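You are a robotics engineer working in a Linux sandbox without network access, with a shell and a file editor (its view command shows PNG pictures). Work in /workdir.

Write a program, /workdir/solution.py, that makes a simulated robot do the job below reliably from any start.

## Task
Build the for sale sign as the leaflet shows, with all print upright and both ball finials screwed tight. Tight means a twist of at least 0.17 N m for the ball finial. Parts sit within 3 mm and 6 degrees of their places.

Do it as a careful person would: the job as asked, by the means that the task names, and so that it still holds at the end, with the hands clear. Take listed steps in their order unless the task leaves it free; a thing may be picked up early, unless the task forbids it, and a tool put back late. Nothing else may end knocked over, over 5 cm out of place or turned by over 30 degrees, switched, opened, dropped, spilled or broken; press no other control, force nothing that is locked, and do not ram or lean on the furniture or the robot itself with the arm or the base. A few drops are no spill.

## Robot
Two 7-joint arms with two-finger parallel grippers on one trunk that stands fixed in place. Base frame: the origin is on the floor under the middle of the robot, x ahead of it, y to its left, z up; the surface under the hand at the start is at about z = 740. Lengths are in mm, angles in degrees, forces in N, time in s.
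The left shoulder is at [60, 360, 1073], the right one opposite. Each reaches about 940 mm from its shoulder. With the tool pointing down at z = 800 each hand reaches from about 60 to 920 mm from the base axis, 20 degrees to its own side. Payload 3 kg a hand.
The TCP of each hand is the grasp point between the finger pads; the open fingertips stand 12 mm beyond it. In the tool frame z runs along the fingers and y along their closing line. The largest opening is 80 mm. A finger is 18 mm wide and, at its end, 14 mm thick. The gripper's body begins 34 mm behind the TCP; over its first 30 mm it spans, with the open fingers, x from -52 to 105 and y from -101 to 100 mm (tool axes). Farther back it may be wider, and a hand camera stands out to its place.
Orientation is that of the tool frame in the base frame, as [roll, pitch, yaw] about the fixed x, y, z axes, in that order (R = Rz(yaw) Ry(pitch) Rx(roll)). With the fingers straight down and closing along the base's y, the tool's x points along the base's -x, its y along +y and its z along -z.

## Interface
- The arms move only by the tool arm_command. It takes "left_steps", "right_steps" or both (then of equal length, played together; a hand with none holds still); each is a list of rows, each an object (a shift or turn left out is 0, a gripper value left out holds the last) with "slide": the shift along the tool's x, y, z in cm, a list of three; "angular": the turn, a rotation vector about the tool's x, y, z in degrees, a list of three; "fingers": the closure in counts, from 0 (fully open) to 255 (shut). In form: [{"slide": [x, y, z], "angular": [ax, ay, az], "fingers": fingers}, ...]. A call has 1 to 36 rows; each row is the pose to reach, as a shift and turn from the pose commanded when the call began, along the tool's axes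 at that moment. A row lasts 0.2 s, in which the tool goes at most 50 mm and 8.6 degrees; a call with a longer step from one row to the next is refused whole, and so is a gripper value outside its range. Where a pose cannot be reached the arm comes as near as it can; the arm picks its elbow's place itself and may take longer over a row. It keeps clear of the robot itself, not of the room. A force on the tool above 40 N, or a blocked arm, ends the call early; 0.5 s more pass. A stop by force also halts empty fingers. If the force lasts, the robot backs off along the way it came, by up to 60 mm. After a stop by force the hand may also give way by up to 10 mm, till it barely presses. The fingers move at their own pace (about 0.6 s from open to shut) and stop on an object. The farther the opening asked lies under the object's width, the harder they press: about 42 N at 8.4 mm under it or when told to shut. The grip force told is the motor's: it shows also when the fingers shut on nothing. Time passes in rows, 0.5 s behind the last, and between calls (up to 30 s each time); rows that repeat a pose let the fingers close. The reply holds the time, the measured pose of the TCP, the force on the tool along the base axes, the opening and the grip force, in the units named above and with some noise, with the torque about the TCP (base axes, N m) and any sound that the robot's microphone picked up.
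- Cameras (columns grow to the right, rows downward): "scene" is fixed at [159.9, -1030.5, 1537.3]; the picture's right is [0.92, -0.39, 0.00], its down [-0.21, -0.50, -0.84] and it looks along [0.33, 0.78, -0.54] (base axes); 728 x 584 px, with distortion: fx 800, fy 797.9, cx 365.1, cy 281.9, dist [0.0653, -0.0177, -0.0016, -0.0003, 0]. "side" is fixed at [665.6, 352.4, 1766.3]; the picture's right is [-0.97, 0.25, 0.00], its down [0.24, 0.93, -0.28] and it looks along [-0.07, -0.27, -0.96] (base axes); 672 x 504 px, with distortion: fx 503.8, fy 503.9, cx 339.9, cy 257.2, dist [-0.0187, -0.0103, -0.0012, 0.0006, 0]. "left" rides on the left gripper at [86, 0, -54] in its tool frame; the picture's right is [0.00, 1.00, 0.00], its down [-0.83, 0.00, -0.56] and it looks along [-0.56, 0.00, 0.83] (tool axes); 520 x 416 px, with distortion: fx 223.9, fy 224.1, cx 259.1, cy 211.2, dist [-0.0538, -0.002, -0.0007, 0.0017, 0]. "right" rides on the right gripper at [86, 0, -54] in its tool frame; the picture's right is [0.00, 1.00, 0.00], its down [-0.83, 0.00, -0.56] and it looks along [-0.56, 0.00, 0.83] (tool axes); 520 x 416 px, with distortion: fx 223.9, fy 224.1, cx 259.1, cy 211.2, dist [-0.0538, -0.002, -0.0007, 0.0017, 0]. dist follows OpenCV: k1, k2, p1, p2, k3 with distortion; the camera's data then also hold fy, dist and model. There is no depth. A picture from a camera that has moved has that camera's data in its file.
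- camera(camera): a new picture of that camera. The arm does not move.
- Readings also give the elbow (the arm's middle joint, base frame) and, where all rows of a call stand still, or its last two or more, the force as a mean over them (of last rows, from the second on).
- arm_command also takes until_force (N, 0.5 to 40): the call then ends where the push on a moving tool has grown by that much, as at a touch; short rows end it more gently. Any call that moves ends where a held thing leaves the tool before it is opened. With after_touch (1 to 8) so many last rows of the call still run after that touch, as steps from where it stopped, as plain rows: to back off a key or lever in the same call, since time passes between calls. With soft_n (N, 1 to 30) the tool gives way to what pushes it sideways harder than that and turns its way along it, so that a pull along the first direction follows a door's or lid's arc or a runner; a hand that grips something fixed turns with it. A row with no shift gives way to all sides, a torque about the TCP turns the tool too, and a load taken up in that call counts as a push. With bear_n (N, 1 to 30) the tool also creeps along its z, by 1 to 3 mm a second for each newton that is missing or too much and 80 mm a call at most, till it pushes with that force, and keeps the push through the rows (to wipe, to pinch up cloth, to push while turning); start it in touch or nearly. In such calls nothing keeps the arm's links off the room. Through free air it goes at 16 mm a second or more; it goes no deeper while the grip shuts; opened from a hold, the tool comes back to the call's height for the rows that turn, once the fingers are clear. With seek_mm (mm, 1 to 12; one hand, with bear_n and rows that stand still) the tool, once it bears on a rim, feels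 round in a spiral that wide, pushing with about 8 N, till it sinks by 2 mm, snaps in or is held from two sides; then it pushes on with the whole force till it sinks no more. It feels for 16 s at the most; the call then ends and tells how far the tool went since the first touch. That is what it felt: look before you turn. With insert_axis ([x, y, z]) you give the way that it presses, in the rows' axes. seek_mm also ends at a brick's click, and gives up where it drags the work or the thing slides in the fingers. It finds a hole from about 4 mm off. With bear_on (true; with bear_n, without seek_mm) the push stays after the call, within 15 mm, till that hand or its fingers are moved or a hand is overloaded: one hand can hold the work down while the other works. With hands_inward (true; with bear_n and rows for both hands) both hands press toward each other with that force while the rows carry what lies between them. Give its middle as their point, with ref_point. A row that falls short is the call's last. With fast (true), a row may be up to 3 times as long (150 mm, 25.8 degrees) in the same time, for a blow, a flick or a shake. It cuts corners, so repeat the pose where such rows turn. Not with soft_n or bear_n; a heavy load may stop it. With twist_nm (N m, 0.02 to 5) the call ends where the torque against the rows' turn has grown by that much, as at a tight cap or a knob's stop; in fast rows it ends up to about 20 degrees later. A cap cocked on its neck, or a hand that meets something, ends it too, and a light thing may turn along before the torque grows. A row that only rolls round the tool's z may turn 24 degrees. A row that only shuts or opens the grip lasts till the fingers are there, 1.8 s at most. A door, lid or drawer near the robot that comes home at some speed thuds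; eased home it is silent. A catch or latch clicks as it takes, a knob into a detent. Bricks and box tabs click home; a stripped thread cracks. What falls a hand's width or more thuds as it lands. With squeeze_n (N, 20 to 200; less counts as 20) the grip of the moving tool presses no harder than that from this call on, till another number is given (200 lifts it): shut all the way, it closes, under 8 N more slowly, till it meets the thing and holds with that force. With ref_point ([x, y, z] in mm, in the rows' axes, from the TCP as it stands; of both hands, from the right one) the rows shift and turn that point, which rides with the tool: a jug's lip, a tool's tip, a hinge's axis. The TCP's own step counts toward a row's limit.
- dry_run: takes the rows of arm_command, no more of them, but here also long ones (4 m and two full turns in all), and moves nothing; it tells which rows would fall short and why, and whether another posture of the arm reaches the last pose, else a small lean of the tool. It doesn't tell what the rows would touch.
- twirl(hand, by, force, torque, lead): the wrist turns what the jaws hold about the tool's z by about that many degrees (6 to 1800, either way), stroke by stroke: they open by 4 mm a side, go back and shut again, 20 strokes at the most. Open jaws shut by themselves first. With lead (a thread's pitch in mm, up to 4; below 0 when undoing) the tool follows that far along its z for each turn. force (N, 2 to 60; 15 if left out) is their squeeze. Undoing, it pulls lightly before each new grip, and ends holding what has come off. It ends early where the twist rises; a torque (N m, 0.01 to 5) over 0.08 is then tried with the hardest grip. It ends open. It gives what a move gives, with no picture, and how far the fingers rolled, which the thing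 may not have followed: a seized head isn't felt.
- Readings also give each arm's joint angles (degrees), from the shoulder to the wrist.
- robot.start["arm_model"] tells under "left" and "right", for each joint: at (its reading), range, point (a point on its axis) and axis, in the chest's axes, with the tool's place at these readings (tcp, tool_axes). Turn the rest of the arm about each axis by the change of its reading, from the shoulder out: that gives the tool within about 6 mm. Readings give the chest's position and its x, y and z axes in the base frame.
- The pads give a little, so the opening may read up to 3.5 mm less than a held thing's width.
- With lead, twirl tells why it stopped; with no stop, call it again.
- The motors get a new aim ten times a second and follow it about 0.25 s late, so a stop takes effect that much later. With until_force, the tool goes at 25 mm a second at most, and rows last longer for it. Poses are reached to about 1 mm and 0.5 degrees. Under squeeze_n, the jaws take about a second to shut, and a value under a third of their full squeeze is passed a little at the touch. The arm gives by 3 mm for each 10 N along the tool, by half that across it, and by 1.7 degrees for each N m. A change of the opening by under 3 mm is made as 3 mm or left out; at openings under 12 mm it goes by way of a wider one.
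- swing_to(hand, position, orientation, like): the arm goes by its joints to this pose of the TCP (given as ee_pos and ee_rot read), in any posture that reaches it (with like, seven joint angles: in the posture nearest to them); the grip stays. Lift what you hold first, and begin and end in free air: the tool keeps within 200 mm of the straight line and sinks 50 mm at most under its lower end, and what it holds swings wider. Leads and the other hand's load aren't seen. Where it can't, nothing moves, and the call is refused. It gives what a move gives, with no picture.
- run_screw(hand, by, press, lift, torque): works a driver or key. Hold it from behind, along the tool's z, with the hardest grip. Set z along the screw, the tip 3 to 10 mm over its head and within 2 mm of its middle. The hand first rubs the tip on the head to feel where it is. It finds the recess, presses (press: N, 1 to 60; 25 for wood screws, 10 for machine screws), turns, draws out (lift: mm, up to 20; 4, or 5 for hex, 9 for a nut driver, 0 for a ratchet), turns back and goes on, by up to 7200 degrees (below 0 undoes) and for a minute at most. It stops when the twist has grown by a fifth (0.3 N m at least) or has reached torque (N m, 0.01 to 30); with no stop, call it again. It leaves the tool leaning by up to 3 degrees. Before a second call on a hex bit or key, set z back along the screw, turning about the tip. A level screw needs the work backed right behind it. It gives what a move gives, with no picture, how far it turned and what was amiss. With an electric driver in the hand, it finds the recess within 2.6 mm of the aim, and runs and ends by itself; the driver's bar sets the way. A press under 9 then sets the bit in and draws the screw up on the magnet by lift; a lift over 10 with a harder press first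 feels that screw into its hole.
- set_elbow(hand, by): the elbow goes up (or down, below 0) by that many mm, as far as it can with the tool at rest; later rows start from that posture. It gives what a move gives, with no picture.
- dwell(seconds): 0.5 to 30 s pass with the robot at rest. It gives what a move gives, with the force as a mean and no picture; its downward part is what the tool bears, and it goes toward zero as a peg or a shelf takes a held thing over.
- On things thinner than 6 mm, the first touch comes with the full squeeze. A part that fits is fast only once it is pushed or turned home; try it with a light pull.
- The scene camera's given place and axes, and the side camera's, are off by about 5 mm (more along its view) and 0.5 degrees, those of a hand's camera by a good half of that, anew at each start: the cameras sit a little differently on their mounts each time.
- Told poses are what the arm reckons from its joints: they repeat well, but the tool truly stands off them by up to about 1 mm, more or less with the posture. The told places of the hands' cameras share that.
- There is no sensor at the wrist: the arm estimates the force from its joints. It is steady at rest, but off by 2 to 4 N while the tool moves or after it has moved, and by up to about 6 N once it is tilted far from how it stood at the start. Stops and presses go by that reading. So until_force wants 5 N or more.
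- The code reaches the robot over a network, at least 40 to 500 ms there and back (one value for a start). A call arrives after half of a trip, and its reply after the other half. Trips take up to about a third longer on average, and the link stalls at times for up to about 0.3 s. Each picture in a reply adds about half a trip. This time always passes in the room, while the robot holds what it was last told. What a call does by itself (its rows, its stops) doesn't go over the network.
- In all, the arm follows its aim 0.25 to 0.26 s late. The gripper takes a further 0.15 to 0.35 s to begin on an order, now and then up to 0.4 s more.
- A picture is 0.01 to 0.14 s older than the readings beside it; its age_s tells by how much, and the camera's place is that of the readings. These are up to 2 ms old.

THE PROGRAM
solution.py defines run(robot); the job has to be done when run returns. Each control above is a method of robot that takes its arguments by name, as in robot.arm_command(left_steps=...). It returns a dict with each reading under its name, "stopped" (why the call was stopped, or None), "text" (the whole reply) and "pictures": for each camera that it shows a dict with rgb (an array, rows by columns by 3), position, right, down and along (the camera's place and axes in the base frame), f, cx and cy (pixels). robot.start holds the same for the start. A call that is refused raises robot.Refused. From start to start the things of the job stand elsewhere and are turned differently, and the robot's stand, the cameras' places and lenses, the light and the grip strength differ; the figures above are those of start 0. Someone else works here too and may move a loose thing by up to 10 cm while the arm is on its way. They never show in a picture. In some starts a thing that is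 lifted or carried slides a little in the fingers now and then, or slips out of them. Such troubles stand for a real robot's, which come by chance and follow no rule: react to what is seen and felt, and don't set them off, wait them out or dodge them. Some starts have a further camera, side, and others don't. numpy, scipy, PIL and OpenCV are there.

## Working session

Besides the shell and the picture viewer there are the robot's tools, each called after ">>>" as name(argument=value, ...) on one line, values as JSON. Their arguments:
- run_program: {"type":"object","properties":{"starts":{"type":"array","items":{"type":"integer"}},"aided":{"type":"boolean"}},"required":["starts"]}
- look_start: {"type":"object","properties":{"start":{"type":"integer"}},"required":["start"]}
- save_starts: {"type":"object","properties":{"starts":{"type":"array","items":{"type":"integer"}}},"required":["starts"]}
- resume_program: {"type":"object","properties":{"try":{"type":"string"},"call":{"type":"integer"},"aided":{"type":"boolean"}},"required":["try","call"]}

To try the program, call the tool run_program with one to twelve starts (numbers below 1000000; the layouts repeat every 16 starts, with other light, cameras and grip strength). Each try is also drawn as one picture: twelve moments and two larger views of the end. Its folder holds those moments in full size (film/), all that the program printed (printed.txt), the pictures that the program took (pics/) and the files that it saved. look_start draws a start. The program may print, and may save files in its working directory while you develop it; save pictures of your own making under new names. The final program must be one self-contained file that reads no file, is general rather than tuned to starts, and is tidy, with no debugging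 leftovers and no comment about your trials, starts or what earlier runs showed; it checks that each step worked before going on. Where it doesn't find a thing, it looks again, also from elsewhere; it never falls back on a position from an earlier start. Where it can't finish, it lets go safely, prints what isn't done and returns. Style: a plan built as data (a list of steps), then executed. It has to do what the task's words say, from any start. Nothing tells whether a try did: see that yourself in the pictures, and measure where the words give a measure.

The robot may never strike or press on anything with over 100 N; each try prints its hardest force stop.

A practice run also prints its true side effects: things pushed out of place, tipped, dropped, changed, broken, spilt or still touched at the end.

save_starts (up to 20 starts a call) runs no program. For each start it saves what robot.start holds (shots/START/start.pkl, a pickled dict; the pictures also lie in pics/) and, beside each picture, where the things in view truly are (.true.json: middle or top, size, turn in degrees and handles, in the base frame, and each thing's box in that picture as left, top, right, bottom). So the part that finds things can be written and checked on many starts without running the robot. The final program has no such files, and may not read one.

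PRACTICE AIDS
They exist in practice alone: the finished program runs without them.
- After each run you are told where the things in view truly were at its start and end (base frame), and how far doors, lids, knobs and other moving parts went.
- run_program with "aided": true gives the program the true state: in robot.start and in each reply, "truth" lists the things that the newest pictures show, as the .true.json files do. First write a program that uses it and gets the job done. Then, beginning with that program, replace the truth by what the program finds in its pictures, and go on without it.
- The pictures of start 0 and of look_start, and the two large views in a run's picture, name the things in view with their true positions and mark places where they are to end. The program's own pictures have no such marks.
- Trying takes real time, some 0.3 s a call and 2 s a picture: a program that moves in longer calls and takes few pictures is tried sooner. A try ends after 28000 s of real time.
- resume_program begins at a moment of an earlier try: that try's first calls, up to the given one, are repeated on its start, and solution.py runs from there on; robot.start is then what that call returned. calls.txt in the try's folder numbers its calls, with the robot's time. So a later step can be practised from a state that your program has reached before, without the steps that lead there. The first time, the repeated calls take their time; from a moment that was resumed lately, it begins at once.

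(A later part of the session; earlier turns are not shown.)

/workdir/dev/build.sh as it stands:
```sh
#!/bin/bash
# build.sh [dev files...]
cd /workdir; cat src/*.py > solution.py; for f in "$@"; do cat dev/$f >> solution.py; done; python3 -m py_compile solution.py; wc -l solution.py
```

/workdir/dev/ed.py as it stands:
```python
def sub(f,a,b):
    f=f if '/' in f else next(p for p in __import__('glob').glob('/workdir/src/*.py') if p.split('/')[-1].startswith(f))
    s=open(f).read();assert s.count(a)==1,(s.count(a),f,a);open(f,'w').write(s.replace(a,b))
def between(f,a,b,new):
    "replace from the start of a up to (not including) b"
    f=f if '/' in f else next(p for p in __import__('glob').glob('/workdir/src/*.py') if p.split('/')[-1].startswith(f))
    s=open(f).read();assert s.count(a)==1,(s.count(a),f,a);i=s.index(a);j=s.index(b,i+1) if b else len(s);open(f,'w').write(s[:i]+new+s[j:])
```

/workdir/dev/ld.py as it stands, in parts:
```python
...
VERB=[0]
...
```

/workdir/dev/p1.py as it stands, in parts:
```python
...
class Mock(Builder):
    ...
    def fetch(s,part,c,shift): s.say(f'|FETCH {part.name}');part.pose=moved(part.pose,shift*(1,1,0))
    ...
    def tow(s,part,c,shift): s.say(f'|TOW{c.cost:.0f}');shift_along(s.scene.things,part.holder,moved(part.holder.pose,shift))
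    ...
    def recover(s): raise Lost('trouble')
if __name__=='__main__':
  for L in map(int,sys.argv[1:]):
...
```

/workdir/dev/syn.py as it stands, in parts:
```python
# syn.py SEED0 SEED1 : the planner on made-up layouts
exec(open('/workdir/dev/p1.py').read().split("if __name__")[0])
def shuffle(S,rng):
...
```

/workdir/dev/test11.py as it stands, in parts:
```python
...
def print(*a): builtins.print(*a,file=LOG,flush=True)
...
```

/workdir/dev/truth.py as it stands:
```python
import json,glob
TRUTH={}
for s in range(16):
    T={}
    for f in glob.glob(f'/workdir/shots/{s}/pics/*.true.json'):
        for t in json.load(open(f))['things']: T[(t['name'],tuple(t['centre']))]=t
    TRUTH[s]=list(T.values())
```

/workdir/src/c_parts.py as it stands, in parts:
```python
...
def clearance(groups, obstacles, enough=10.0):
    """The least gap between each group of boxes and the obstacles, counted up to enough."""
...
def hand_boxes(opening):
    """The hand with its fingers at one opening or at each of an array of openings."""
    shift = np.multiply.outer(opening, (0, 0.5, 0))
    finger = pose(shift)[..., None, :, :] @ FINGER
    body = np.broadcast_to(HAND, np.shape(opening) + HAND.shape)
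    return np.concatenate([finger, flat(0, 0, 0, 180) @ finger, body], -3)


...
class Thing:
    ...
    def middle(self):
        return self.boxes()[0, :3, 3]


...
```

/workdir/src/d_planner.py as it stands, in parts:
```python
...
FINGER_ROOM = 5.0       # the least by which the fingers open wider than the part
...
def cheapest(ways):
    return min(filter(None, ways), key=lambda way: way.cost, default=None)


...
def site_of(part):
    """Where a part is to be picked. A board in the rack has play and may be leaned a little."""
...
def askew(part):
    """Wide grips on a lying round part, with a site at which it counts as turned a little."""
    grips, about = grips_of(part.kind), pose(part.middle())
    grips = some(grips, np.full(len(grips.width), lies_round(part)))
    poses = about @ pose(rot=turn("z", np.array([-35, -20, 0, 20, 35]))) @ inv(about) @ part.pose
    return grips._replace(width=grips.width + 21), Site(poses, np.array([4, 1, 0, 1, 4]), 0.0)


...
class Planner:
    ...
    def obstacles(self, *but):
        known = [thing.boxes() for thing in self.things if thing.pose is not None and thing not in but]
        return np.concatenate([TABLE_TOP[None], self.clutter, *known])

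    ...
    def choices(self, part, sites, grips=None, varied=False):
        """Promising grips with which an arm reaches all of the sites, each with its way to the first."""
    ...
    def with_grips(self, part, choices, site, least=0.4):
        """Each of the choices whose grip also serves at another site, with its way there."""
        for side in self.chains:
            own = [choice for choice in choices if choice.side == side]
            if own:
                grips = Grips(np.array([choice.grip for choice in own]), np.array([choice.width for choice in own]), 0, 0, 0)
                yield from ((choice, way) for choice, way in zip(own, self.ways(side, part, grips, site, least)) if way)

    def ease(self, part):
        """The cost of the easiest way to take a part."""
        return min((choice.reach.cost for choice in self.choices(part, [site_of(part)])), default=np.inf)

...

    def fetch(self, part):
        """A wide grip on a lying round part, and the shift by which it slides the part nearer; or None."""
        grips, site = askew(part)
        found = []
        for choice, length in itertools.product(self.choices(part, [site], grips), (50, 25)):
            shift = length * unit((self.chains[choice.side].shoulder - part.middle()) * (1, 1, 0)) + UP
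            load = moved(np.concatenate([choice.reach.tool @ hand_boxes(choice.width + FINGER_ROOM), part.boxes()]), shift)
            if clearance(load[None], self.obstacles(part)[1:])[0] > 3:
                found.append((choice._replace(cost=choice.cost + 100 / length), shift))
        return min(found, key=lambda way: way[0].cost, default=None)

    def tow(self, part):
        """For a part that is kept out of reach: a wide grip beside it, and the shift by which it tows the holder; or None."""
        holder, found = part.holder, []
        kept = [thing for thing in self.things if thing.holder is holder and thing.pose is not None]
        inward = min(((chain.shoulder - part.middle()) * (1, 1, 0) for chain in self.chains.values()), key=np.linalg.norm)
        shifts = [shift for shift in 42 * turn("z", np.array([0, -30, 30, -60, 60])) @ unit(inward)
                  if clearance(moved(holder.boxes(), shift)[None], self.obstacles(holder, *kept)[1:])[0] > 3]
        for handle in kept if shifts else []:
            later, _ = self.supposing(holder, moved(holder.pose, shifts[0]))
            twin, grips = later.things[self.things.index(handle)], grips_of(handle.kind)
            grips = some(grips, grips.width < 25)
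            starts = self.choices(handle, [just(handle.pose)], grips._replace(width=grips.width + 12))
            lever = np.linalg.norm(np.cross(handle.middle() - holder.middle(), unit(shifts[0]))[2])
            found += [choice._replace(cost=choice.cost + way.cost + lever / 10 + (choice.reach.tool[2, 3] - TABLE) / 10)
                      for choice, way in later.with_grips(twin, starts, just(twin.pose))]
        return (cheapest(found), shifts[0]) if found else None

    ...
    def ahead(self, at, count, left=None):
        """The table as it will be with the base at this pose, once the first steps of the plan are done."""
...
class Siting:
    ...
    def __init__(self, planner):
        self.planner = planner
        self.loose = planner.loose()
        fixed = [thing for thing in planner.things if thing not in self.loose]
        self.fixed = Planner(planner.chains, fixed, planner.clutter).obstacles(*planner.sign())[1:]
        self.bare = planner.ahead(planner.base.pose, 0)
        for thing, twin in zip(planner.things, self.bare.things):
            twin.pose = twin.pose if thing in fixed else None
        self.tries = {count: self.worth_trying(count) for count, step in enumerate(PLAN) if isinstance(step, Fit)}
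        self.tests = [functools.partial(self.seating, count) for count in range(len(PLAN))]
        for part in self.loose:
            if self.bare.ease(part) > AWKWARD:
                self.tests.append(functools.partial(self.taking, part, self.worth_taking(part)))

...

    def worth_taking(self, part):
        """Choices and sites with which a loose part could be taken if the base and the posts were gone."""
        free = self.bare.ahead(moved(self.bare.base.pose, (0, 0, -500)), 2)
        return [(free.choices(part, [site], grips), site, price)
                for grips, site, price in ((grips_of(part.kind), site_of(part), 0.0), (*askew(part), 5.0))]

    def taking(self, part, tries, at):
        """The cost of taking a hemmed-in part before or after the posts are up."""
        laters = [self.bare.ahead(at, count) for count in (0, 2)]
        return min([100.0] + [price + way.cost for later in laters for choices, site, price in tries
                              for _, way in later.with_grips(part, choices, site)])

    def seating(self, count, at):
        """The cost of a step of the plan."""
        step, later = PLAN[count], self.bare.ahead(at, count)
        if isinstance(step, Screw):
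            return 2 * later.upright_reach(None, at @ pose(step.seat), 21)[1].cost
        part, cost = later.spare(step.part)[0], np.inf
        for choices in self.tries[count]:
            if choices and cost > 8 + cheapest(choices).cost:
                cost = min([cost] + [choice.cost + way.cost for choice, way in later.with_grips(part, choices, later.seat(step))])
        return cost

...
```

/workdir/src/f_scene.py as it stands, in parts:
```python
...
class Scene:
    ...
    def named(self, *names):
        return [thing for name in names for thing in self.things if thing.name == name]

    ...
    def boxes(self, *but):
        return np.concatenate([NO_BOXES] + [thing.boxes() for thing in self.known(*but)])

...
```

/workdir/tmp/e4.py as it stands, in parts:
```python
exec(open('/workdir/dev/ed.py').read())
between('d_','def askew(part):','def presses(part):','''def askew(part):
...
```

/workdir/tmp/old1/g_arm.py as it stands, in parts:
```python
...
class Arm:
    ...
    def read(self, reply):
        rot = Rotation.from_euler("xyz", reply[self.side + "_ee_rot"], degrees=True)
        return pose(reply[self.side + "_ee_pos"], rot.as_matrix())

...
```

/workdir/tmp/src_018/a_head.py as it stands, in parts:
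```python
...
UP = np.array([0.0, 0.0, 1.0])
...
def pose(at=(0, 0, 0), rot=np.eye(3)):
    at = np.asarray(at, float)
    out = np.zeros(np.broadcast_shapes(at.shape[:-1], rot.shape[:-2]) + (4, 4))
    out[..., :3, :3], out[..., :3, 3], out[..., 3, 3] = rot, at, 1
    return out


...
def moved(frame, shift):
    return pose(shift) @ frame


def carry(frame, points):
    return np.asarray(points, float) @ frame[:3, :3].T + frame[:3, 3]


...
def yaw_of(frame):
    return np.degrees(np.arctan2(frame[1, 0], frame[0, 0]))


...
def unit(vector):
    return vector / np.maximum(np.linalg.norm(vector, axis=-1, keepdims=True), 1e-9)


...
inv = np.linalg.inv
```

```bash
cd /workdir && cat src/f_scene.py; sleep 420; cat tmp/p1_a.txt tmp/p1_b.txt | cut -c1-900
```

```text
# ---------------------------------------------------------------- what is where

GOOD = 0.5
FREE_PLAY = (4, 4, 4, 5, 5, 5)


def misfit(kind, at, seat):
    """How far a part's middle is from where it is when seated, and by what angle it is turned."""
    return min((apart(at @ kind.centre, seat @ spin @ kind.centre) for spin in kind.turns), key=lambda off: off[1])


def rolled(kind, at):
    """The same pose; a lying round part is counted as rolled so that its y is level."""
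    lying = kind.round and abs(at[2, 2]) < 0.7
    return at @ pose(rot=turn("z", lying * np.degrees(np.arctan2(at[2, 1], at[2, 0]))))


def levelled(kind, at):
    """A pose, turned so that the face of the part that looks most nearly up is level."""
    rot = rolled(kind, at)[:3, :3]
    k = abs(rot[2]).argmax()
    up = rot[:, k] * np.sign(rot[2, k])
    return pose(at[:3, 3], spun(unit(np.cross(up, UP)) * np.degrees(np.arccos(min(up[2], 1)))) @ rot)


def preferred(expected, rival):
    """The expected match, unless its rival fits clearly better."""
    better = rival.support > 1.1 * expected.support + 0.03 and rival.score() > 0.85 * expected.score()
    return rival if better else expected


class Scene:
    """What is known about the things on the table."""

    def __init__(self, mounts):
        self.things = [Thing(name, fitted=True) for name in ("base", "rod", "rod")]
        self.things += [Thing(name) for name in ["rack", "stand", "leaflet"] + [s.part for s in PLAN if isinstance(s, Fit)]]
        for thing in self.named(*KEPT):
            thing.holder = self.named(KEPT[thing.name][0])[0]
        self.base, self.mounts = self.things[0], mounts
        self.backdrops = {}     # for each colour of the parts, where else it shows

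    def named(self, *names):
        return [thing for name in names for thing in self.things if thing.name == name]

    def known(self, *but):
        return [thing for thing in self.things if thing.pose is not None and thing not in but]

    def boxes(self, *but):
        return np.concatenate([NO_BOXES] + [thing.boxes() for thing in self.known(*but)])

    def body(self, thing, at=None):
        return Body(thing.kind, thing.pose if at is None else at, self.boxes(thing))

    def match(self, thing, views, play, at=None, pivot=None):
        return Match([self.body(thing, at)], views, play, pivot)

    def parts(self):
        """The known parts, but for those that are built in for good."""
        return [thing for thing in self.known() if any(thing.name == step.part for step in PLAN)
                and not (thing.steps and self.covered(thing))]

    def group(self, holder):
        """The base, the rack or the stand, and all that it holds."""
        return [holder] + [thing for thing in self.known(holder) if thing.holder is holder or thing.fitted and holder.fitted]

    # ---- at the start

    def find(self, thing, views):
        """Looks for a thing that rests on the table in its usual way, and for all that it holds."""
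        contents = [other for other in self.things if other.holder is thing]
        rot = {"finial": turn("y", 90), "leaflet": turn("x", LEAFLET_LEAN)}.get(thing.name, np.eye(3))
        for match in search(thing.kind, thing.kind.resting(rot), views, self.boxes()):
            if match.score() > SEEN and clearance((match.pose @ thing.kind.boxes[:1])[None], self.boxes())[0] > -5:
                thing.pose = match.pose
                if sum(self.find_kept(one, views) - SEEN for one in contents) >= 0:
                    return
                for one in thing, *contents:
                    one.pose = None

    def find_kept(self, thing, views):
        """Puts a thing in that free place of its holder at which it is seen best; returns how well."""
        holder, foot = thing.holder, KEPT[thing.name][1]
        taken = [other.pose[:2, 3] for other in self.group(holder)[1:]]
        places = [holder.pose @ pose((x, y, foot)) for x, y in PLACES[holder.name]]
        places = [at for at in places if all(np.linalg.norm(at[:2, 3] - other) > 20 for other in taken)]
        scores = [self.match(thing, views, (2, 2, 0, 0, 0, 0), at).slide(axes=(0, 1)).score() for at in places]
        thing.pose = places[np.argmax(scores)]
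        return max(scores)

    def survey(self, views, *names):
        """Looks for those of the named things that have not been found yet; returns what is still missing."""
        for thing in self.named(*names):
            if thing.pose is None:
                self.find(thing, views)
        return [thing.name for thing in self.named(*names) if thing.pose is None]

    def calibrate(self, views):
        """Fits the base and the cameras' mounts to the views together; tells whether they all agree."""
        for side in {view.side for view in views}:
            self.mounts[side] = moved(self.mounts[side], mount_error([view for view in views if view.side == side]))
        match = self.match(self.base, views, (20, 20, 0, 0, 0, 20)).snap(self.mounts)
        self.base.pose = match.pose
        for rod, x in zip(self.named("rod"), RODS):
            rod.pose = match.pose @ pose((x, 40, 16))
        return match.agreement > 0.85

    def note_backdrops(self, views):
        self.backdrops = {colour: backdrop(views, colour, self.boxes()) for colour in {KINDS[step.part].colour for step in PLAN}}

    # ---- later on

    def follow(self, holder, views):
        """Finds the base, the rack or the stand again, with all that it holds; tells whether that worked."""
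        group, last, matches = self.group(holder), holder.pose, []
        elsewhere = search(holder.kind, holder.kind.resting(np.eye(3)), views, self.boxes(*group))
        for guess in [last] + [match.pose @ spin for match in elsewhere for spin in holder.kind.turns]:
            shift_along(self.things, holder, guess)
            matches.append(Match([self.body(thing) for thing in group], views, (12, 12, 0, 0, 0, 6)).slide().slide(0.25).snap())
        best = max(matches, key=lambda match: match.score() + 0.1 * (match is matches[0]))
        log('   follow',holder.name,[round(float(m.score()),2) for m in matches],round(best.agreement,2),(best.pose-last)[:2,3],round(wrapped(yaw_of(best.pose)-yaw_of(last))))  #DEV
        found = best.score() > SEEN and best.agreement > 0.6
        shift_along(self.things, holder, best.pose if found else last)
        return found

    def shows(self, thing, views):
        """Whether the views show a thing where it is known to be."""
        return self.match(thing, views, (3, 3, 0, 0, 0, 2)).slide().score() > SEEN

    def covered(self, part):
        """Whether a fitted part is screwed on, is guided all the way, or lies under a later one."""
        later = [thing.boxes() for thing in self.known(part) if thing.steps and PLAN.index(thing.steps[0]) > PLAN.index(part.steps[0])]
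        beneath = clearance(moved(part.boxes(), 6 * UP)[None], np.concatenate([NO_BOXES, *later]))[0] < -1
        return len(part.steps) > 1 or part.steps[0].depth > part.kind.size[2] or beneath

    def seats(self, part):
        """The steps that are still to be done with such a part, each with its seat."""
        return [(step, self.base.pose @ pose(step.seat)) for step in pending(self.things)
                if isinstance(step, Fit) and step.part == part.name]

    def anchor(self, view, focus):
        """Corrects a view's camera so that it agrees with the sign, most of all near some boxes; tells whether it does."""
        view.fix = np.eye(4)
        match = Match([self.body(thing) for thing in self.group(self.base)], [view], (2.5, 2.5, 2.5, 0.3, 0.3, 0.3),
                      pose(focus[0, :3, 3], view.camera()[:3, :3]), focus).slide(1.5, (0, 1)).snap()
        shift = carry(match.motion, focus[0, :3, 3]) - focus[0, :3, 3]
        log('   anchor',view.side,shift,'s',round(match.score(),2),round(match.agreement,2),round(match.support,2))  #DEV
        if np.linalg.norm(shift) > 5 or match.score() < 2 * SEEN:
            return False
        view.fix = inv(match.motion)
        return True

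    def align(self, views, focus):
        """Makes views agree with the sign, which is taken to stand where the last has it; tells whether any shows it."""
        if self.anchor(views[-1], focus):
            motion, spot = inv(views[-1].fix), focus[0, :3, 3]
            twist = np.r_[(carry(motion, spot) - spot)[:2], 0, 0, 0, yaw_of(motion)]
            shift_along(self.things, self.base, twisted(twist, pose(spot)) @ self.base.pose)
        return any([self.anchor(view, focus) for view in views])

    def sighted(self, part, views, tool):
        """How a hand that comes for a part has to shift sideways and turn; None if the part is not as it was known."""
        pivot = flat(*part.middle(), np.degrees(np.arctan2(-tool[0, 1], tool[1, 1])))
        twist = 0 if part.kind.round and abs(part.pose[2, 2]) > 0.9 else min(6, 200 / part.kind.size.max())
        near = self.match(part, views, (0, 3, 0, 0, 0, twist), pivot=pivot).slide(1.3, (1, 5)).snap()
        here = self.match(part, views[-1:], (1, 1, 0, 0, 0, 0), near.pose).snap().score()
        others = [pivot @ flat(0, 0, 0, 180) @ inv(pivot) @ part.pose] * (part.name == "finial")
        others += [moved(part.pose, shift * part.pose[:3, 0]) for shift in np.arange(-3, 4) * 28 if abs(shift) < 0.6 * part.kind.size[0]]
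        rivals = [self.match(part, views[-1:], (14, 14, 0, 0, 0, 2 * twist), at, pivot).slide().snap() for at in others]
        bar = max(rival.score() * (0.87 if apart(rival.pose, near.pose)[0] > 8 else 0.7) for rival in rivals)
        log('   sighted',(inv(pivot)@near.motion@pivot)[:2,3],round(yaw_of(near.motion),1),'s',round(near.score(),2),round(here,2),'bar',round(bar,2))  #DEV
        return near.motion if here > max(2 * SEEN, bar) else None

    def in_hand(self, part, views, tool, width):
        """The best match for a held part, which may have slid or turned between the fingers."""
        def fitted(angle, span):
            at = twisted(np.array([0, 0, 0, 0, angle, 0]), tool) @ part.pose
            match = self.match(part, views, (slip, 1.5, slip, wobble, slip, wobble), at, tool)
            return match.slide(1, (1,)).slide(span, (0, 2, 4)).slide(0.7, (1,)).slide(0.25, (0, 2, 4)).snap()
        facing = [view for view in views if abs(unit(view.eye() - part.middle()) @ tool[:3, 1]) > 0.2]
        edge_on = width < 10 and not self.match(part, facing, FREE_PLAY).outlines()
        slip, wobble = 0.1 if edge_on else 5, 2 if width > 30 else 0.5
        near, far = fitted(0, 0.3), fitted(0, 2)
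        if not edge_on and (max(near.support, far.support) < GOOD or far.support > near.support + 0.1 or part.name == "finial"):
            turned = [fitted(angle, 2) for angle in (-12, 12, -25, 25, -40, 40, -55, 55, -70, 70)]
            far = max([far] + turned, key=lambda match: match.support * match.score())
        return preferred(near, far)

    def closely(self, part, views, at):
        """The best match for a part near a pose, free to shift and turn in every way."""
        match = self.match(part, views, FREE_PLAY, at, at @ part.kind.centre)
        return match.slide(2, (0, 2, 4)).slide(1, (1, 3, 5)).slide(0.5, (0, 1, 2)).snap()

    def seated(self, part, views, seat):
        """Whether the views show a part in a seat."""
        near = self.match(part, views, np.full(6, 0.6), seat, seat @ part.kind.centre).snap()
        match = preferred(near, self.closely(part, views, seat))
        off, angle = misfit(part.kind, match.pose, seat)
        angle = np.degrees(np.arccos(match.pose[2, 2].clip(-1, 1))) if part.kind.round else angle
        log('   seated',part.name,(inv(seat@part.kind.centre)@match.pose@part.kind.centre)[:3,3],round(angle,1),'s',round(match.score(),2),round(match.agreement,2),'near',round(near.support,2),round(match.support,2))  #DEV
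        return match.score() > SEEN and off < 2.4 and angle < 5

    def clues(self, part, views):
        return [Clues(view, part.kind, self.known(part), self.backdrops[part.kind.colour]) for view in views]

    def traces(self, part, views, last):
        """Rough poses at which a lost part may be, the likeliest first."""
        clues = self.clues(part, views)
        found = [swarm(clues, part.kind, (last @ part.kind.centre)[:3, 3], [last])]
        found += [swarm(clues, part.kind, spot) for spot in likely_spots(clues, part.kind, np.r_[[TABLE_TOP], self.boxes(part)])]
        found.sort(key=lambda trace: -trace[1] / (1 + apart(trace[0], last)[0] / 800))
        log('   traces',part.name,[((at@part.kind.centre)[:3,3],round(float(share),2)) for at,share in found])  #DEV
        middles = np.array([(at @ part.kind.centre)[:3, 3] for at, _ in found])
        return [at for k, (at, share) in enumerate(found)
                if share > 0.08 and (np.linalg.norm(middles[:k] - middles[k], axis=1) > 15).all()]

    def merit(self, part, match):
        """How credible a match for a loose part is, by the pictures and by what bears the part."""
        kind, at = part.kind, match.pose
        borne = clearance((at @ kind.boxes)[None], np.r_[[TABLE_TOP], self.boxes(part)])[0] < 2.5
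        plain = apart(rolled(kind, at), levelled(kind, at))[1] < 3
        tip = Match([Body(kind.tip, at, self.boxes(part))], match.views, np.zeros(6)).score() if kind.tip else 0
        return (match.score() * match.agreement + tip / 2) * (0.7 + 0.2 * borne + 0.1 * (borne and plain))

    def identify(self, part, views, rough, last):
        """The pose of a part as close views show it; or None. Unless its print tells otherwise, it is the way up that it last was."""
        kind, blinds = part.kind, self.boxes(part)
        better, share = swarm(self.clues(part, views), kind, (rough @ kind.centre)[:3, 3], [rough])
        spins = [spin for spin in BOX_TURNS if abs(abs(spin) @ kind.size - kind.size).max() < 11]
        shapes = {tuple(abs(spin) @ kind.size) + (spin[2, 2] * kind.round,): spin for spin in spins}
        guesses = [at @ kind.centre @ pose(rot=spin) @ inv(kind.centre) for at in (better, rough) for spin in shapes.values()]
        matches = [self.closely(part, views, at) for at in guesses]
        for at in guesses:
            rest = kind.resting(levelled(kind, at)[:3, :3], *(at @ kind.centre)[:2, 3])
            matches.append(self.match(part, views, (10, 10, 0, 0, 0, 10), rest).slide().slide(0.3).snap())
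        match = max(matches, key=lambda match: self.merit(part, match))
        log('   identify',part.name,round(float(share),2),[(round(m.score(),2),round(self.merit(part,m),2)) for m in matches])  #DEV
        if share < 0.1 or match.score() < CLEARLY_SEEN:
            return None
        spins = [np.eye(3)] + [spin for spin in spins if abs(abs(spin) @ kind.size - kind.size).max() < 5 and kind.ink]
        ways = [match.pose @ kind.centre @ pose(rot=spin) @ inv(kind.centre) for spin in spins]
        log('   print',[round(float(print_agreement(kind,at,views,blinds))*1000) for at in ways])  #DEV
        found = max(ways, key=lambda at: print_agreement(kind, at, views, blinds) + 0.01 * (at[:3, 2] @ last[:3, 2] > 0.85))
        return self.settled(part, views, found)

    def settled(self, part, views, at):
        """A measured pose, made exact if the part rests plainly on the table or on top of the base or a holder."""
        kind, level = part.kind, levelled(part.kind, at)
        for height in (0, 20, 24, 28):
            rest = kind.resting(level[:3, :3], *(at @ kind.centre)[:2, 3], TABLE + height)
            off = abs(carry(rest @ kind.boxes[0], CORNERS) - carry(rolled(kind, at) @ kind.boxes[0], CORNERS))[:, 2].max()
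            if off < (3.5 if height == 0 else 1.9):
                return self.match(part, views, (2, 2, 0, 0, 0, 3), rest).snap().pose
        return rolled(kind, at)
0 site[17s] |holde r3 table0/8 |post r1 seat0t0/4 |post r1 seat0t0/4 |strip l47 hand12/1 seat9t7/5 |panel l0 seat0t0/6 |rail r1 seat0t0/4 |finia r7[7s] seat2t52/8 scrl0 |finia r39[6s] hand4/6 seat3t60/10 scrr0 |plate l0 seat0t0/7 |orang l3 seat0t0/11 |teal  l6 seat2t45/7 |green l1 seat0t15/14 |holde r5 seat2t37/6 |pack r7 seat3t37/5 |pen r0 seat0t0/10 63 298 MB
1 site[45s] |holde r0 table0/7 |HAUL [-90. -60.] 0 True |finia r11 table0/12 |post r1 seat0t0/5 |post r1 seat0t0/4 |strip l47 hand12/1 seat9t7/5 |panel l1 seat0t15/4 |rail r1 seat0t0/7 |finia l7[8s] seat2t45/8 scrr0 |finia l13 seat6t60/6 scrl0 |plate l1 seat0t15/5 |orang l3 seat0t0/10 |teal  l6 seat2t45/7 |green l0 seat0t15/12 |holde r6 seat2t45/6 |pack r9 seat4t59/5 |pen r0 seat0t7/10 88 299 MB
2 site[15s] |post r1 seat0t0/4 |post r1 seat0t0/4 |strip l47 hand12/1 seat9t7/5 |panel l0 seat0t0/6 |rail l1 seat0t0/4 |finia r8[9s] seat2t45/9 scrr0 |finia l36[8s] hand4/6[6s] seat3t59/8 scrl0 |plate l0 seat0t0/6 |orang l3 seat0t0/10 |teal  l6 seat2t45/7 |green l1 seat0t15/12 |holde r5 seat2t37/6 |pack l42 table0/6 |pack r7 seat3t45/6 |pen r0 seat0t7/7 72 303 MB
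3 site[17s] |post r1 seat0t7/3 |post r1 seat0t7/3 |strip l47[6s] hand12/1 seat9t7/4 |panel l0 seat0t0/4 |rail r3 seat0t0/4 |finia r7 seat3t60/12 scrr0 |finia r8 seat3t60/10 scrr0 |plate l0 seat0t0/7 |orang l3 seat0t7/10 |teal  l37[7s] hand4/3 seat2t45/5 |green r1 seat0t22/8 |holde r5 seat2t37/5 |pack r7 seat3t45/5 |pen r0 seat0t0/7 68 304 MB
4 site[33s] |HAUL [0. 0.] 15 True |post r1 seat0t0/5 |post r1 seat0t0/5 |strip l47 hand12/1 seat9t7/6 |panel l0 seat0t0/3 |rail r1 seat0t0/4 |finia r7 seat3t60/8 scrl0 |finia r7 seat2t45/8 scrl0 |plate l0 seat0t0/5 |orang l3 seat0t0/8 |teal  l6 seat2t45/11 |green l0 seat0t15/9 |holde r18 seat6t52/4 |pack r9 seat5t45/4 |pen r0 seat0t0/8 70 308 MB
5 site[41s] |HAUL [-90.   0.] 15 True |post r1 seat0t14/4 |post r1 seat1t22/4 |strip l47 hand12/1 seat9t7/5 |panel l0 seat0t7/5 |rail l1 seat0t0/4 |finia r7 seat2t45/8 scrl0 |finia r7 seat3t60/7 scrr0 |plate l0 seat0t0/5 |orang r3 seat0t14/15 |teal  r10 seat3t37/14 |green r6 seat4t15/11 |holde l11 seat6t29/5 |pack r32 table0/10 |pack l7 seat3t45/7 |pen r1 seat0t15/5 73 310 MB
8 site[17s] |post r1 seat0t0/5 |post r3 seat1t37/3 |strip l47 hand12/1 seat9t7/3 |panel l0 seat0t0/6 |rail l1 seat0t0/4 |finia r9 seat3t60/6 scrr0 |finia r11 seat4t60/7 scrl0 |plate l0 seat0t0/7 |orang l3 seat0t14/11 |teal  l5 seat2t45/7 |green l0 seat0t15/14 |holde l5 seat2t37/8 |pack r15 seat2t45/5 |pen r0 seat0t0/9 49 297 MB
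9 site[13s] |post r1 seat0t0/4 |post r1 seat0t0/4 |strip l47 hand12/1 seat9t7/5 |panel l0 seat0t0/5 |rail l1 seat0t0/4 |finia r7 seat2t45/9 scrr0 |finia r19 seat3t60/8 scrr0 |plate r0 seat0t0/8 |orang l3 seat0t0/10 |teal  l6 seat2t45/8 |green r0 seat0t15/11 |holde r6 seat2t37/6 |pack r7 seat3t45/6 |pen r0 seat0t7/9 44 297 MB
10 site[13s] |post r1 seat0t7/5 |post r1 seat0t14/5 |DRAG finial[14s] |finia r21 table1/12 |strip l49[6s] hand12/3 seat7t29/14 |panel l15 seat1t29/3 |rail r1 seat0t0/6 |finia r7 seat2t45/8 scrr0 LOST trouble 64 303 MB
11 site[16s] |pack r0 table0/11 |post r1 seat0t0/4 |post r1 seat0t0/6 |strip l47 hand12/1 seat9t7/5 |panel r0 seat0t0/5 |rail r2 seat0t7/6 |finia r7 seat3t60/7 scrr0 |finia l13 seat3t60/7 scrr0 |plate r0 seat0t0/6 |orang l3 seat0t7/11 |teal  l6 seat3t45/7 |green r0 seat0t15/10 |holde r5 seat2t37/6 |pack r7 seat3t45/5 |pen r0 seat0t0/8 53 319 MB
12 site[41s] |HAUL [-30. -60.] 30 True |post r1 seat0t0/5 |post r1 seat0t0/5 |strip l47[6s] hand12/1 seat9t7/3 |panel l0 seat0t0/4 |rail l1 seat0t0/4 |finia r7 seat2t52/9 scrl0 |finia l8 seat2t45/8 scrr0 |plate l0 seat0t0/6 |orang r3 seat0t0/9 |teal  l6 seat2t45/11 |green l1 seat0t15/12 |holde r31 table0/5 |holde l5 seat2t37/14 |pack r8 seat4t45/4 |pen r0 seat0t0/6 87 319 MB
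13 site[40s] |HAUL [  0. -60.] 0 True |post r1 seat0t0/5 |post r1 seat0t0/7 |strip l47 hand12/1 seat9t7/6 |panel r0 seat0t0/6 |rail r1 seat0t0/7 |finia r7[8s] seat2t45/8 scrl0 |finia l34[6s] hand3/6 seat0t0/11 scrr0 |plate r0 seat0t0/9 |orang r8 seat4t7/10 |teal  r59 hand31/6 hand6/5 seat3t37/16 |green r1 seat1t22/11 |holde l31 table0/7 |holde l6 seat2t45/9 |pack l8 seat3t45/9 |pen r1 seat0t15/6 101 320 MB
```

```bash
cd /workdir && cat dev/ld.py; ls runs | tail -40 | tr '\n' ' '; ls shots | head -40 | tr '\n' ' '; cat dev/sm.sh dev/lg.sh dev/tk.sh; cat tmp/p1_a.txt tmp/p1_b.txt | cut -c1-900 | grep -E '^(6|7|14|15) '
```

```text
import os;os.environ.setdefault('OMP_NUM_THREADS','1')
import sys,pickle,glob,time;sys.path.insert(0,'/workdir/dev')
for f in sorted(glob.glob('/workdir/src/*.py')): exec(compile(open(f).read(),f,'exec'))
from truth import TRUTH
np.set_printoptions(suppress=True,precision=1,linewidth=200)
VERB=[0]
def log(*a):
    if VERB[0]: print(*a,flush=True)
def compare(*a): pass
NAMES={'sign base':'base','phone strip':'strip','for sale panel':'panel','open house plate':'plate','green feature tile':'green tile','teal feature tile':'teal tile','orange feature tile':'orange tile','grooved post':'post','top rail':'rail','card holder':'holder','business card pack':'pack','desk pen':'pen','ball finial':'finial'}
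def true_scene(T,S=None):
    S=S or Scene({})
    for t in T:
        if t['name'] not in NAMES: continue
        n=NAMES[t['name']];k=KINDS[n];x,y,z=t['centre'];th=next(m for m in S.named(n) if m.pose is None)
        if n=='finial' and t['tilt']>45: th.pose=k.resting(turn('z',t['yaw'])@turn('y',90),x,y)
        elif n=='pen': th.pose=flat(x,y,t['foot_top_z'][0]+31,t['yaw'])
        else: th.pose=flat(x,y,TABLE if n in('base','rail','holder','pack') and t['foot_top_z'][0]<742 else t['foot_top_z'][0],t['yaw'])
    g=lambda n:[t for t in S.named(n) if t.pose is not None]
    if g('strip') and g('panel'):
        a,b=g('strip')[0].pose[:3,3],g('panel')[0].pose[:3,3];S.named('rack')[0].pose=flat(*(a-(b-a)/2)[:2],TABLE,yaw_of(g('strip')[0].pose))
    if g('pen') and g('post'): S.named('stand')[0].pose=flat(*g('pen')[0].pose[:2,3],TABLE,yaw_of(g('post')[0].pose))
    for rod,x in zip(S.named('rod'),RODS): rod.pose=S.base.pose@pose((x,40,16))
    return S
def start_of(L): return pickle.load(open(f'/workdir/shots/{L}/start.pkl','rb'))
def chains_of(L):
    st=start_of(L);return {s:Chain(st,s) for s in('left','right')}
019_start78 020_start78 021_start78 022_start78 023_start78 024_start75 025_start78 026_start79 026_start80 026_start81 026_start82 026_start83 026_start84 026_start90 027_start0 028_start0 029_start0 030_start0 031_start0 032_start0 033_start0 034_start0 035_start0 036_start0 037_start0 038_start0 039_start0 040_start0 041_start0 042_start0 043_start0 044_start0 045_start0 046_start0 047_start101 047_start102 047_start103 047_start104 047_start105 047_start107 0 1 10 11 12 13 14 15 2 3 4 5 6 7 8 9 #!/bin/bash
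# sm.sh run [from to]: decisions only
awk -v a=${2:-0} -v b=${3:-99999} '{ if (match($0,/^  #[0-9]+/)) n=substr($0,4,RLENGTH-3)+0; if (n>=a && n<=b) { if ($0 !~ /^  #/) print n, $0; else if ($0 ~ /HELD|TRUE|left the tool|thud|click|crack|blocked|force above|short/) print $0 } }' runs/$1/log.txt | sed -e 's/arm_c //' -e "s/{'until_force': \([0-9]*\)}/u\1/" -e 's/np.float[0-9]*//g' -e 's/array//g' -e 's/  */ /g' -e 's/\[ /[/g' | grep -Ev "${X:-xxxx}" | cut -c1-${W:-200}
#!/bin/bash
# lg.sh run from to : calls from..to without idle lines
awk -v a=$2 -v b=${3:-99999} '{ if (match($0,/^  #[0-9]+/)) n=substr($0,4,RLENGTH-3)+0; if (n>=a && n<=b) print }' runs/$1/log.txt | grep -Ev "camera (left|right)$" | sed -e 's/arm_c //' -e "s/{'until_force': \([0-9]*\)}/u\1/" -e 's/stopped in row \([0-9]*\) ([a-z]* hand)/@\1/' -e 's/\.[0-9],/,/g' -e 's/  */ /g' | cut -c1-${W:-220}
#!/bin/bash
# tk.sh RUN...: one line for each take: grip, pokes, result
for r in "$@"; do echo == $r; dev/sm.sh $r | awk '/TAKE/{if(l)print l; l=$1" "$3" "$4" "$5" "$6" "$7" "$8; if(match($0,/tilt [0-9]+/)) l=l" "substr($0,RSTART,RLENGTH);p=0} /MOVE/{l=l" >"$3$4$5} /poke/{l=l"p"} / sink/{l=l" s"$4} /seated/{l=l" ok?"} /TROUBLE|HITCH/{l=l" !"$1} END{print l}' | tr -d "(',"| grep -E "${G:-.}" | cut -c1-130; done
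```

```bash
cd /workdir && cat > tmp/d10.py <<'E'
exec(open('/workdir/dev/p1.py').read().replace("if __name__=='__main__'","if 0"))
VERB[0]=1
B=Mock(10)
for t in B.scene.things:
    if t.pose is not None: print(t.name,t.middle(),round(yaw_of(t.pose)), carry(inv(B.scene.base.pose),t.middle()))
P=B.planner
for f in B.scene.named('finial'):
    print('ease',P.ease(f), f.pose[:3,2]); w=P.fetch(f); print('fetch',w and (w[0].cost,w[1]))
    g,s=askew(f); c=P.choices(f,[s],g); print(len(c), c and cheapest(c).cost, c and cheapest(c).reach.cost, c and cheapest(c).reach.tool, c and cheapest(c).side)
E
python3 tmp/d10.py; ls shots/10 shots/10/pics; grep -E "SITE|AWKW|HAUL|PULL" runs/026_start90/log.txt
```

```text
base [ 713. -117.  752.] -90 [ 0.  0. 12.]
rod [753. -29. 835.] -90 [-88.  40.  95.]
rod [ 753. -205.  835.] -90 [88. 40. 95.]
rack [771.  205.5 750. ] -93 [-322.5   58.    10. ]
stand [ 852. -398.  754.] -84 [281. 139.  14.]
post [ 845.  -339.   816.5] -84 [222.  132.   76.5]
post [ 859.  -458.   816.5] -84 [341.  146.   76.5]
strip [801. 204. 762.] -93 [-321.   88.   22.]
panel [861. 201. 792.] -93 [-318.  148.   52.]
rail [532.  74. 747.] 126 [-191. -181.    7.]
finial [898. -95. 752.] -40 [-22. 185.  12.]
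finial [ 837. -225.  752.] 151 [108. 124.  12.]
plate [741. 207. 765.] -93 [-324.   28.   25.]
orange tile [682. 210. 769.] -93 [-327.  -31.   29.]
teal tile [685. 270. 769.] -93 [-387.  -28.   29.]
green tile [678. 150. 769.] -93 [-267.  -35.   29.]
holder [ 653. -337.  757.] 157 [220. -60.  17.]
pack [ 762.  -374.   765.5] 112 [257.   49.   25.5]
pen [ 852.  -398.   821.5] -84 [281.  139.   81.5]
ease inf [ 0.8 -0.6  0. ]
fetch None
1 25.51281213938574 24.82738004062031 [[  0.9  -0.1   0.5 879.6]
 [ -0.1  -1.   -0.  -93.4]
 [  0.5   0.   -0.9 755.5]
 [  0.    0.    0.    1. ]] right
ease inf [-0.9  0.5  0. ]
fetch None
4 24.710495521950037 20.512505623217802 [[  -0.1    1.    -0.   836.6]
 [   0.9    0.1    0.4 -221.5]
 [   0.4   -0.    -0.9  755.5]
 [   0.     0.     0.     1. ]] right
shots/10:
pics
start.pkl

shots/10/pics:
000_left.json
000_left.png
000_left.true.json
000_right.json
000_right.png
000_right.true.json
000_scene.json
000_scene.png
000_scene.true.json
000_side.json
000_side.png
000_side.true.json
SITE [-150.    0.] 0.0
AWKWARD ['finial', 'rail']
HAUL
HAUL
AWKWARD []
AWKWARD []
AWKWARD []
AWKWARD []
AWKWARD []
AWKWARD []
AWKWARD []
AWKWARD []
AWKWARD []
AWKWARD []
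AWKWARD []
AWKWARD []
AWKWARD []
```

```bash
cd /workdir && cat dev/ed.py; cat > tmp/e.py <<'E'
exec(open('/workdir/dev/ed.py').read())
between('d_','    def fetch(self, part):','    def tow(self, part):','''    def pulls(self, part, choices):
        """Those of some wide grips on a lying round part that can slide it nearer, each with its shift."""
        for choice, length in itertools.product(choices, (50, 25)):
            shift = length * unit((self.chains[choice.side].shoulder - part.middle()) * (1, 1, 0)) + UP
            load = moved(np.concatenate([choice.reach.tool @ hand_boxes(choice.width + FINGER_ROOM), part.boxes()]), shift)
            if clearance(load[None], self.obstacles(part)[1:])[0] > 3:
                yield choice._replace(cost=choice.cost + 100 / length), shift

    def fetch(self, part):
        """The best of the pulls on a part; or None."""
        grips, site = askew(part)
        return min(self.pulls(part, self.choices(part, [site], grips)), key=lambda way: way[0].cost, default=None)

''')
between('d_','    def worth_taking(self, part):','    def seating(self, count, at):','''    def worth_taking(self, part):
        """Choices with which a loose part could be picked, and pulled, if the base and the posts were gone."""
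        free, (grips, site) = self.bare.ahead(moved(self.bare.base.pose, (0, 0, -500)), 2), askew(part)
        return free.choices(part, [site_of(part)]), free.choices(part, [site], grips)

    def taking(self, part, picks, pulls, at):
        """The cost of taking a hemmed-in part before or after the posts are up."""
        costs = [100.0]
        for later in self.bare.ahead(at, 0), self.bare.ahead(at, 2):
            costs += [way.cost for _, way in later.with_grips(part, picks, site_of(part))]
            wide = [choice._replace(cost=way.cost, reach=way) for choice, way in later.with_grips(part, pulls, askew(part)[1])]
            costs += [choice.cost + 3 for choice, _ in later.pulls(part, wide)]
        return min(costs)

''')
sub('d_','functools.partial(self.taking, part, self.worth_taking(part))','functools.partial(self.taking, part, *self.worth_taking(part))')
E
python3 tmp/e.py; sleep 60; cat tmp/p1_a.txt tmp/p1_b.txt | cut -c1-900 | grep -E '^(6|7|14|15) '; python3 dev/p1.py 10
```

```text
def sub(f,a,b):
    f=f if '/' in f else next(p for p in __import__('glob').glob('/workdir/src/*.py') if p.split('/')[-1].startswith(f))
    s=open(f).read();assert s.count(a)==1,(s.count(a),f,a);open(f,'w').write(s.replace(a,b))
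def between(f,a,b,new):
    "replace from the start of a up to (not including) b"
    f=f if '/' in f else next(p for p in __import__('glob').glob('/workdir/src/*.py') if p.split('/')[-1].startswith(f))
    s=open(f).read();assert s.count(a)==1,(s.count(a),f,a);i=s.index(a);j=s.index(b,i+1) if b else len(s);open(f,'w').write(s[:i]+new+s[j:])
14 site[14s] |finia r11 table1/13 |post r1 seat0t0/5 |post r1 seat0t0/5 |strip l47 hand12/1 seat9t7/5 |panel l1 seat1t22/4 |rail r1 seat0t0/7 |finia l7[7s] seat2t45/7 scrr0 |finia l38[7s] hand4/6 seat3t59/10 scrr0 |plate r1 seat0t15/6 |orang l3 seat0t7/15 |teal  l5 seat2t45/7 |green l1 seat0t7/11 |holde r6 seat2t45/6 |pack r7 seat3t45/4 |pen r0 seat0t0/10 65 323 MB
15 site[13s] |post r1 seat0t0/5 |post r1 seat0t0/5 |strip l47 hand12/1 seat9t7/5 |panel l15 seat1t29/4 |rail r1 seat0t0/7 |finia r7 seat3t60/8 scrr0 |finia r13 seat4t60/6 scrl0 |plate l1 seat0t15/6 |orang l3 seat0t0/10 |teal  l6 seat2t45/7 |green l0 seat0t15/10 |holde r5 seat2t37/7 |pack r7 seat2t37/6 |pen r0 seat0t0/9 41 323 MB
10 site[35s] |rail r1 table0/3 |HAUL [-120.   30.] 0 True |FETCH finial |finia r6[10s] table0/11 |post r1 seat0t7/4 |post r1 seat0t14/5 |strip l49 hand12/3 seat7t29/10 |panel l15 seat1t29/3 |rail r1 seat0t0/5 |finia l7[9s] seat3t52/8 scrr0 |finia r37[10s] hand4/6[6s] seat3t60/8 scrl0 |plate l0 seat0t0/7 |orang l3 seat0t0/11 |teal  l6 seat2t45/9 |green l1 seat0t15/10 |holde r8 seat3t52/6 |pack r17 seat4t29/6 |pen r0 seat0t7/13 107 299 MB
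```

```bash
cd /workdir && ps aux | grep p1.py | head -3; tail -n 3 tmp/p1_a.txt | cut -c1-900
```

```text
agent    12708  0.0  0.0   4148  2504 ?        R    11:50   0:00 grep p1.py
5 site[41s] |HAUL [-90.   0.] 15 True |post r1 seat0t14/4 |post r1 seat1t22/4 |strip l47 hand12/1 seat9t7/5 |panel l0 seat0t7/5 |rail l1 seat0t0/4 |finia r7 seat2t45/8 scrl0 |finia r7 seat3t60/7 scrr0 |plate l0 seat0t0/5 |orang r3 seat0t14/15 |teal  r10 seat3t37/14 |green r6 seat4t15/11 |holde l11 seat6t29/5 |pack r32 table0/10 |pack l7 seat3t45/7 |pen r1 seat0t15/5 73 310 MB
6 site[66s] |HAUL [-60.   0.] 0 True |post r1 seat1t22/5 |post r1 seat0t14/5 |strip l47 hand12/1 seat9t7/4 |panel l0 seat0t0/5 |rail r1 seat0t0/4 |finia r36[14s] hand4/5 seat3t59/10 scrl0 |finia l36[8s] hand4/6[6s] seat3t59/7 scrr0 |plate l0 seat0t0/6 |orang l5 seat3t7/11 |teal  l12 seat7t37/11 |green r0 seat0t15/26 |holde l6 seat2t37/6 |pack r32 table0/9 |pack l7 seat2t37/5 |pen r32 hand4/2 seat3t60/6 140 310 MB
7 site[12s] |post r1 seat0t0/5 |post r1 seat0t0/5 |FETCH finial |finia r9 table2/10 |strip l47 hand12/1 seat9t7/5 |panel l0 seat0t7/4 |rail r1 seat0t0/7 |finia l7 seat2t45/8 scrr0 |finia r7 seat2t45/7 scrl0 |plate l0 seat0t7/5 |orang l4 seat0t0/10 |teal  l6 seat2t45/7 |green l0 seat0t15/12 |holde r7 seat2t29/7 |pack r7 seat2t37/6 |pen r0 seat0t7/10 57 310 MB
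```

```bash
cd /workdir && dev/build.sh hook.py && cp solution.py tmp/sol_048.py
```

```text
2791 solution.py
```

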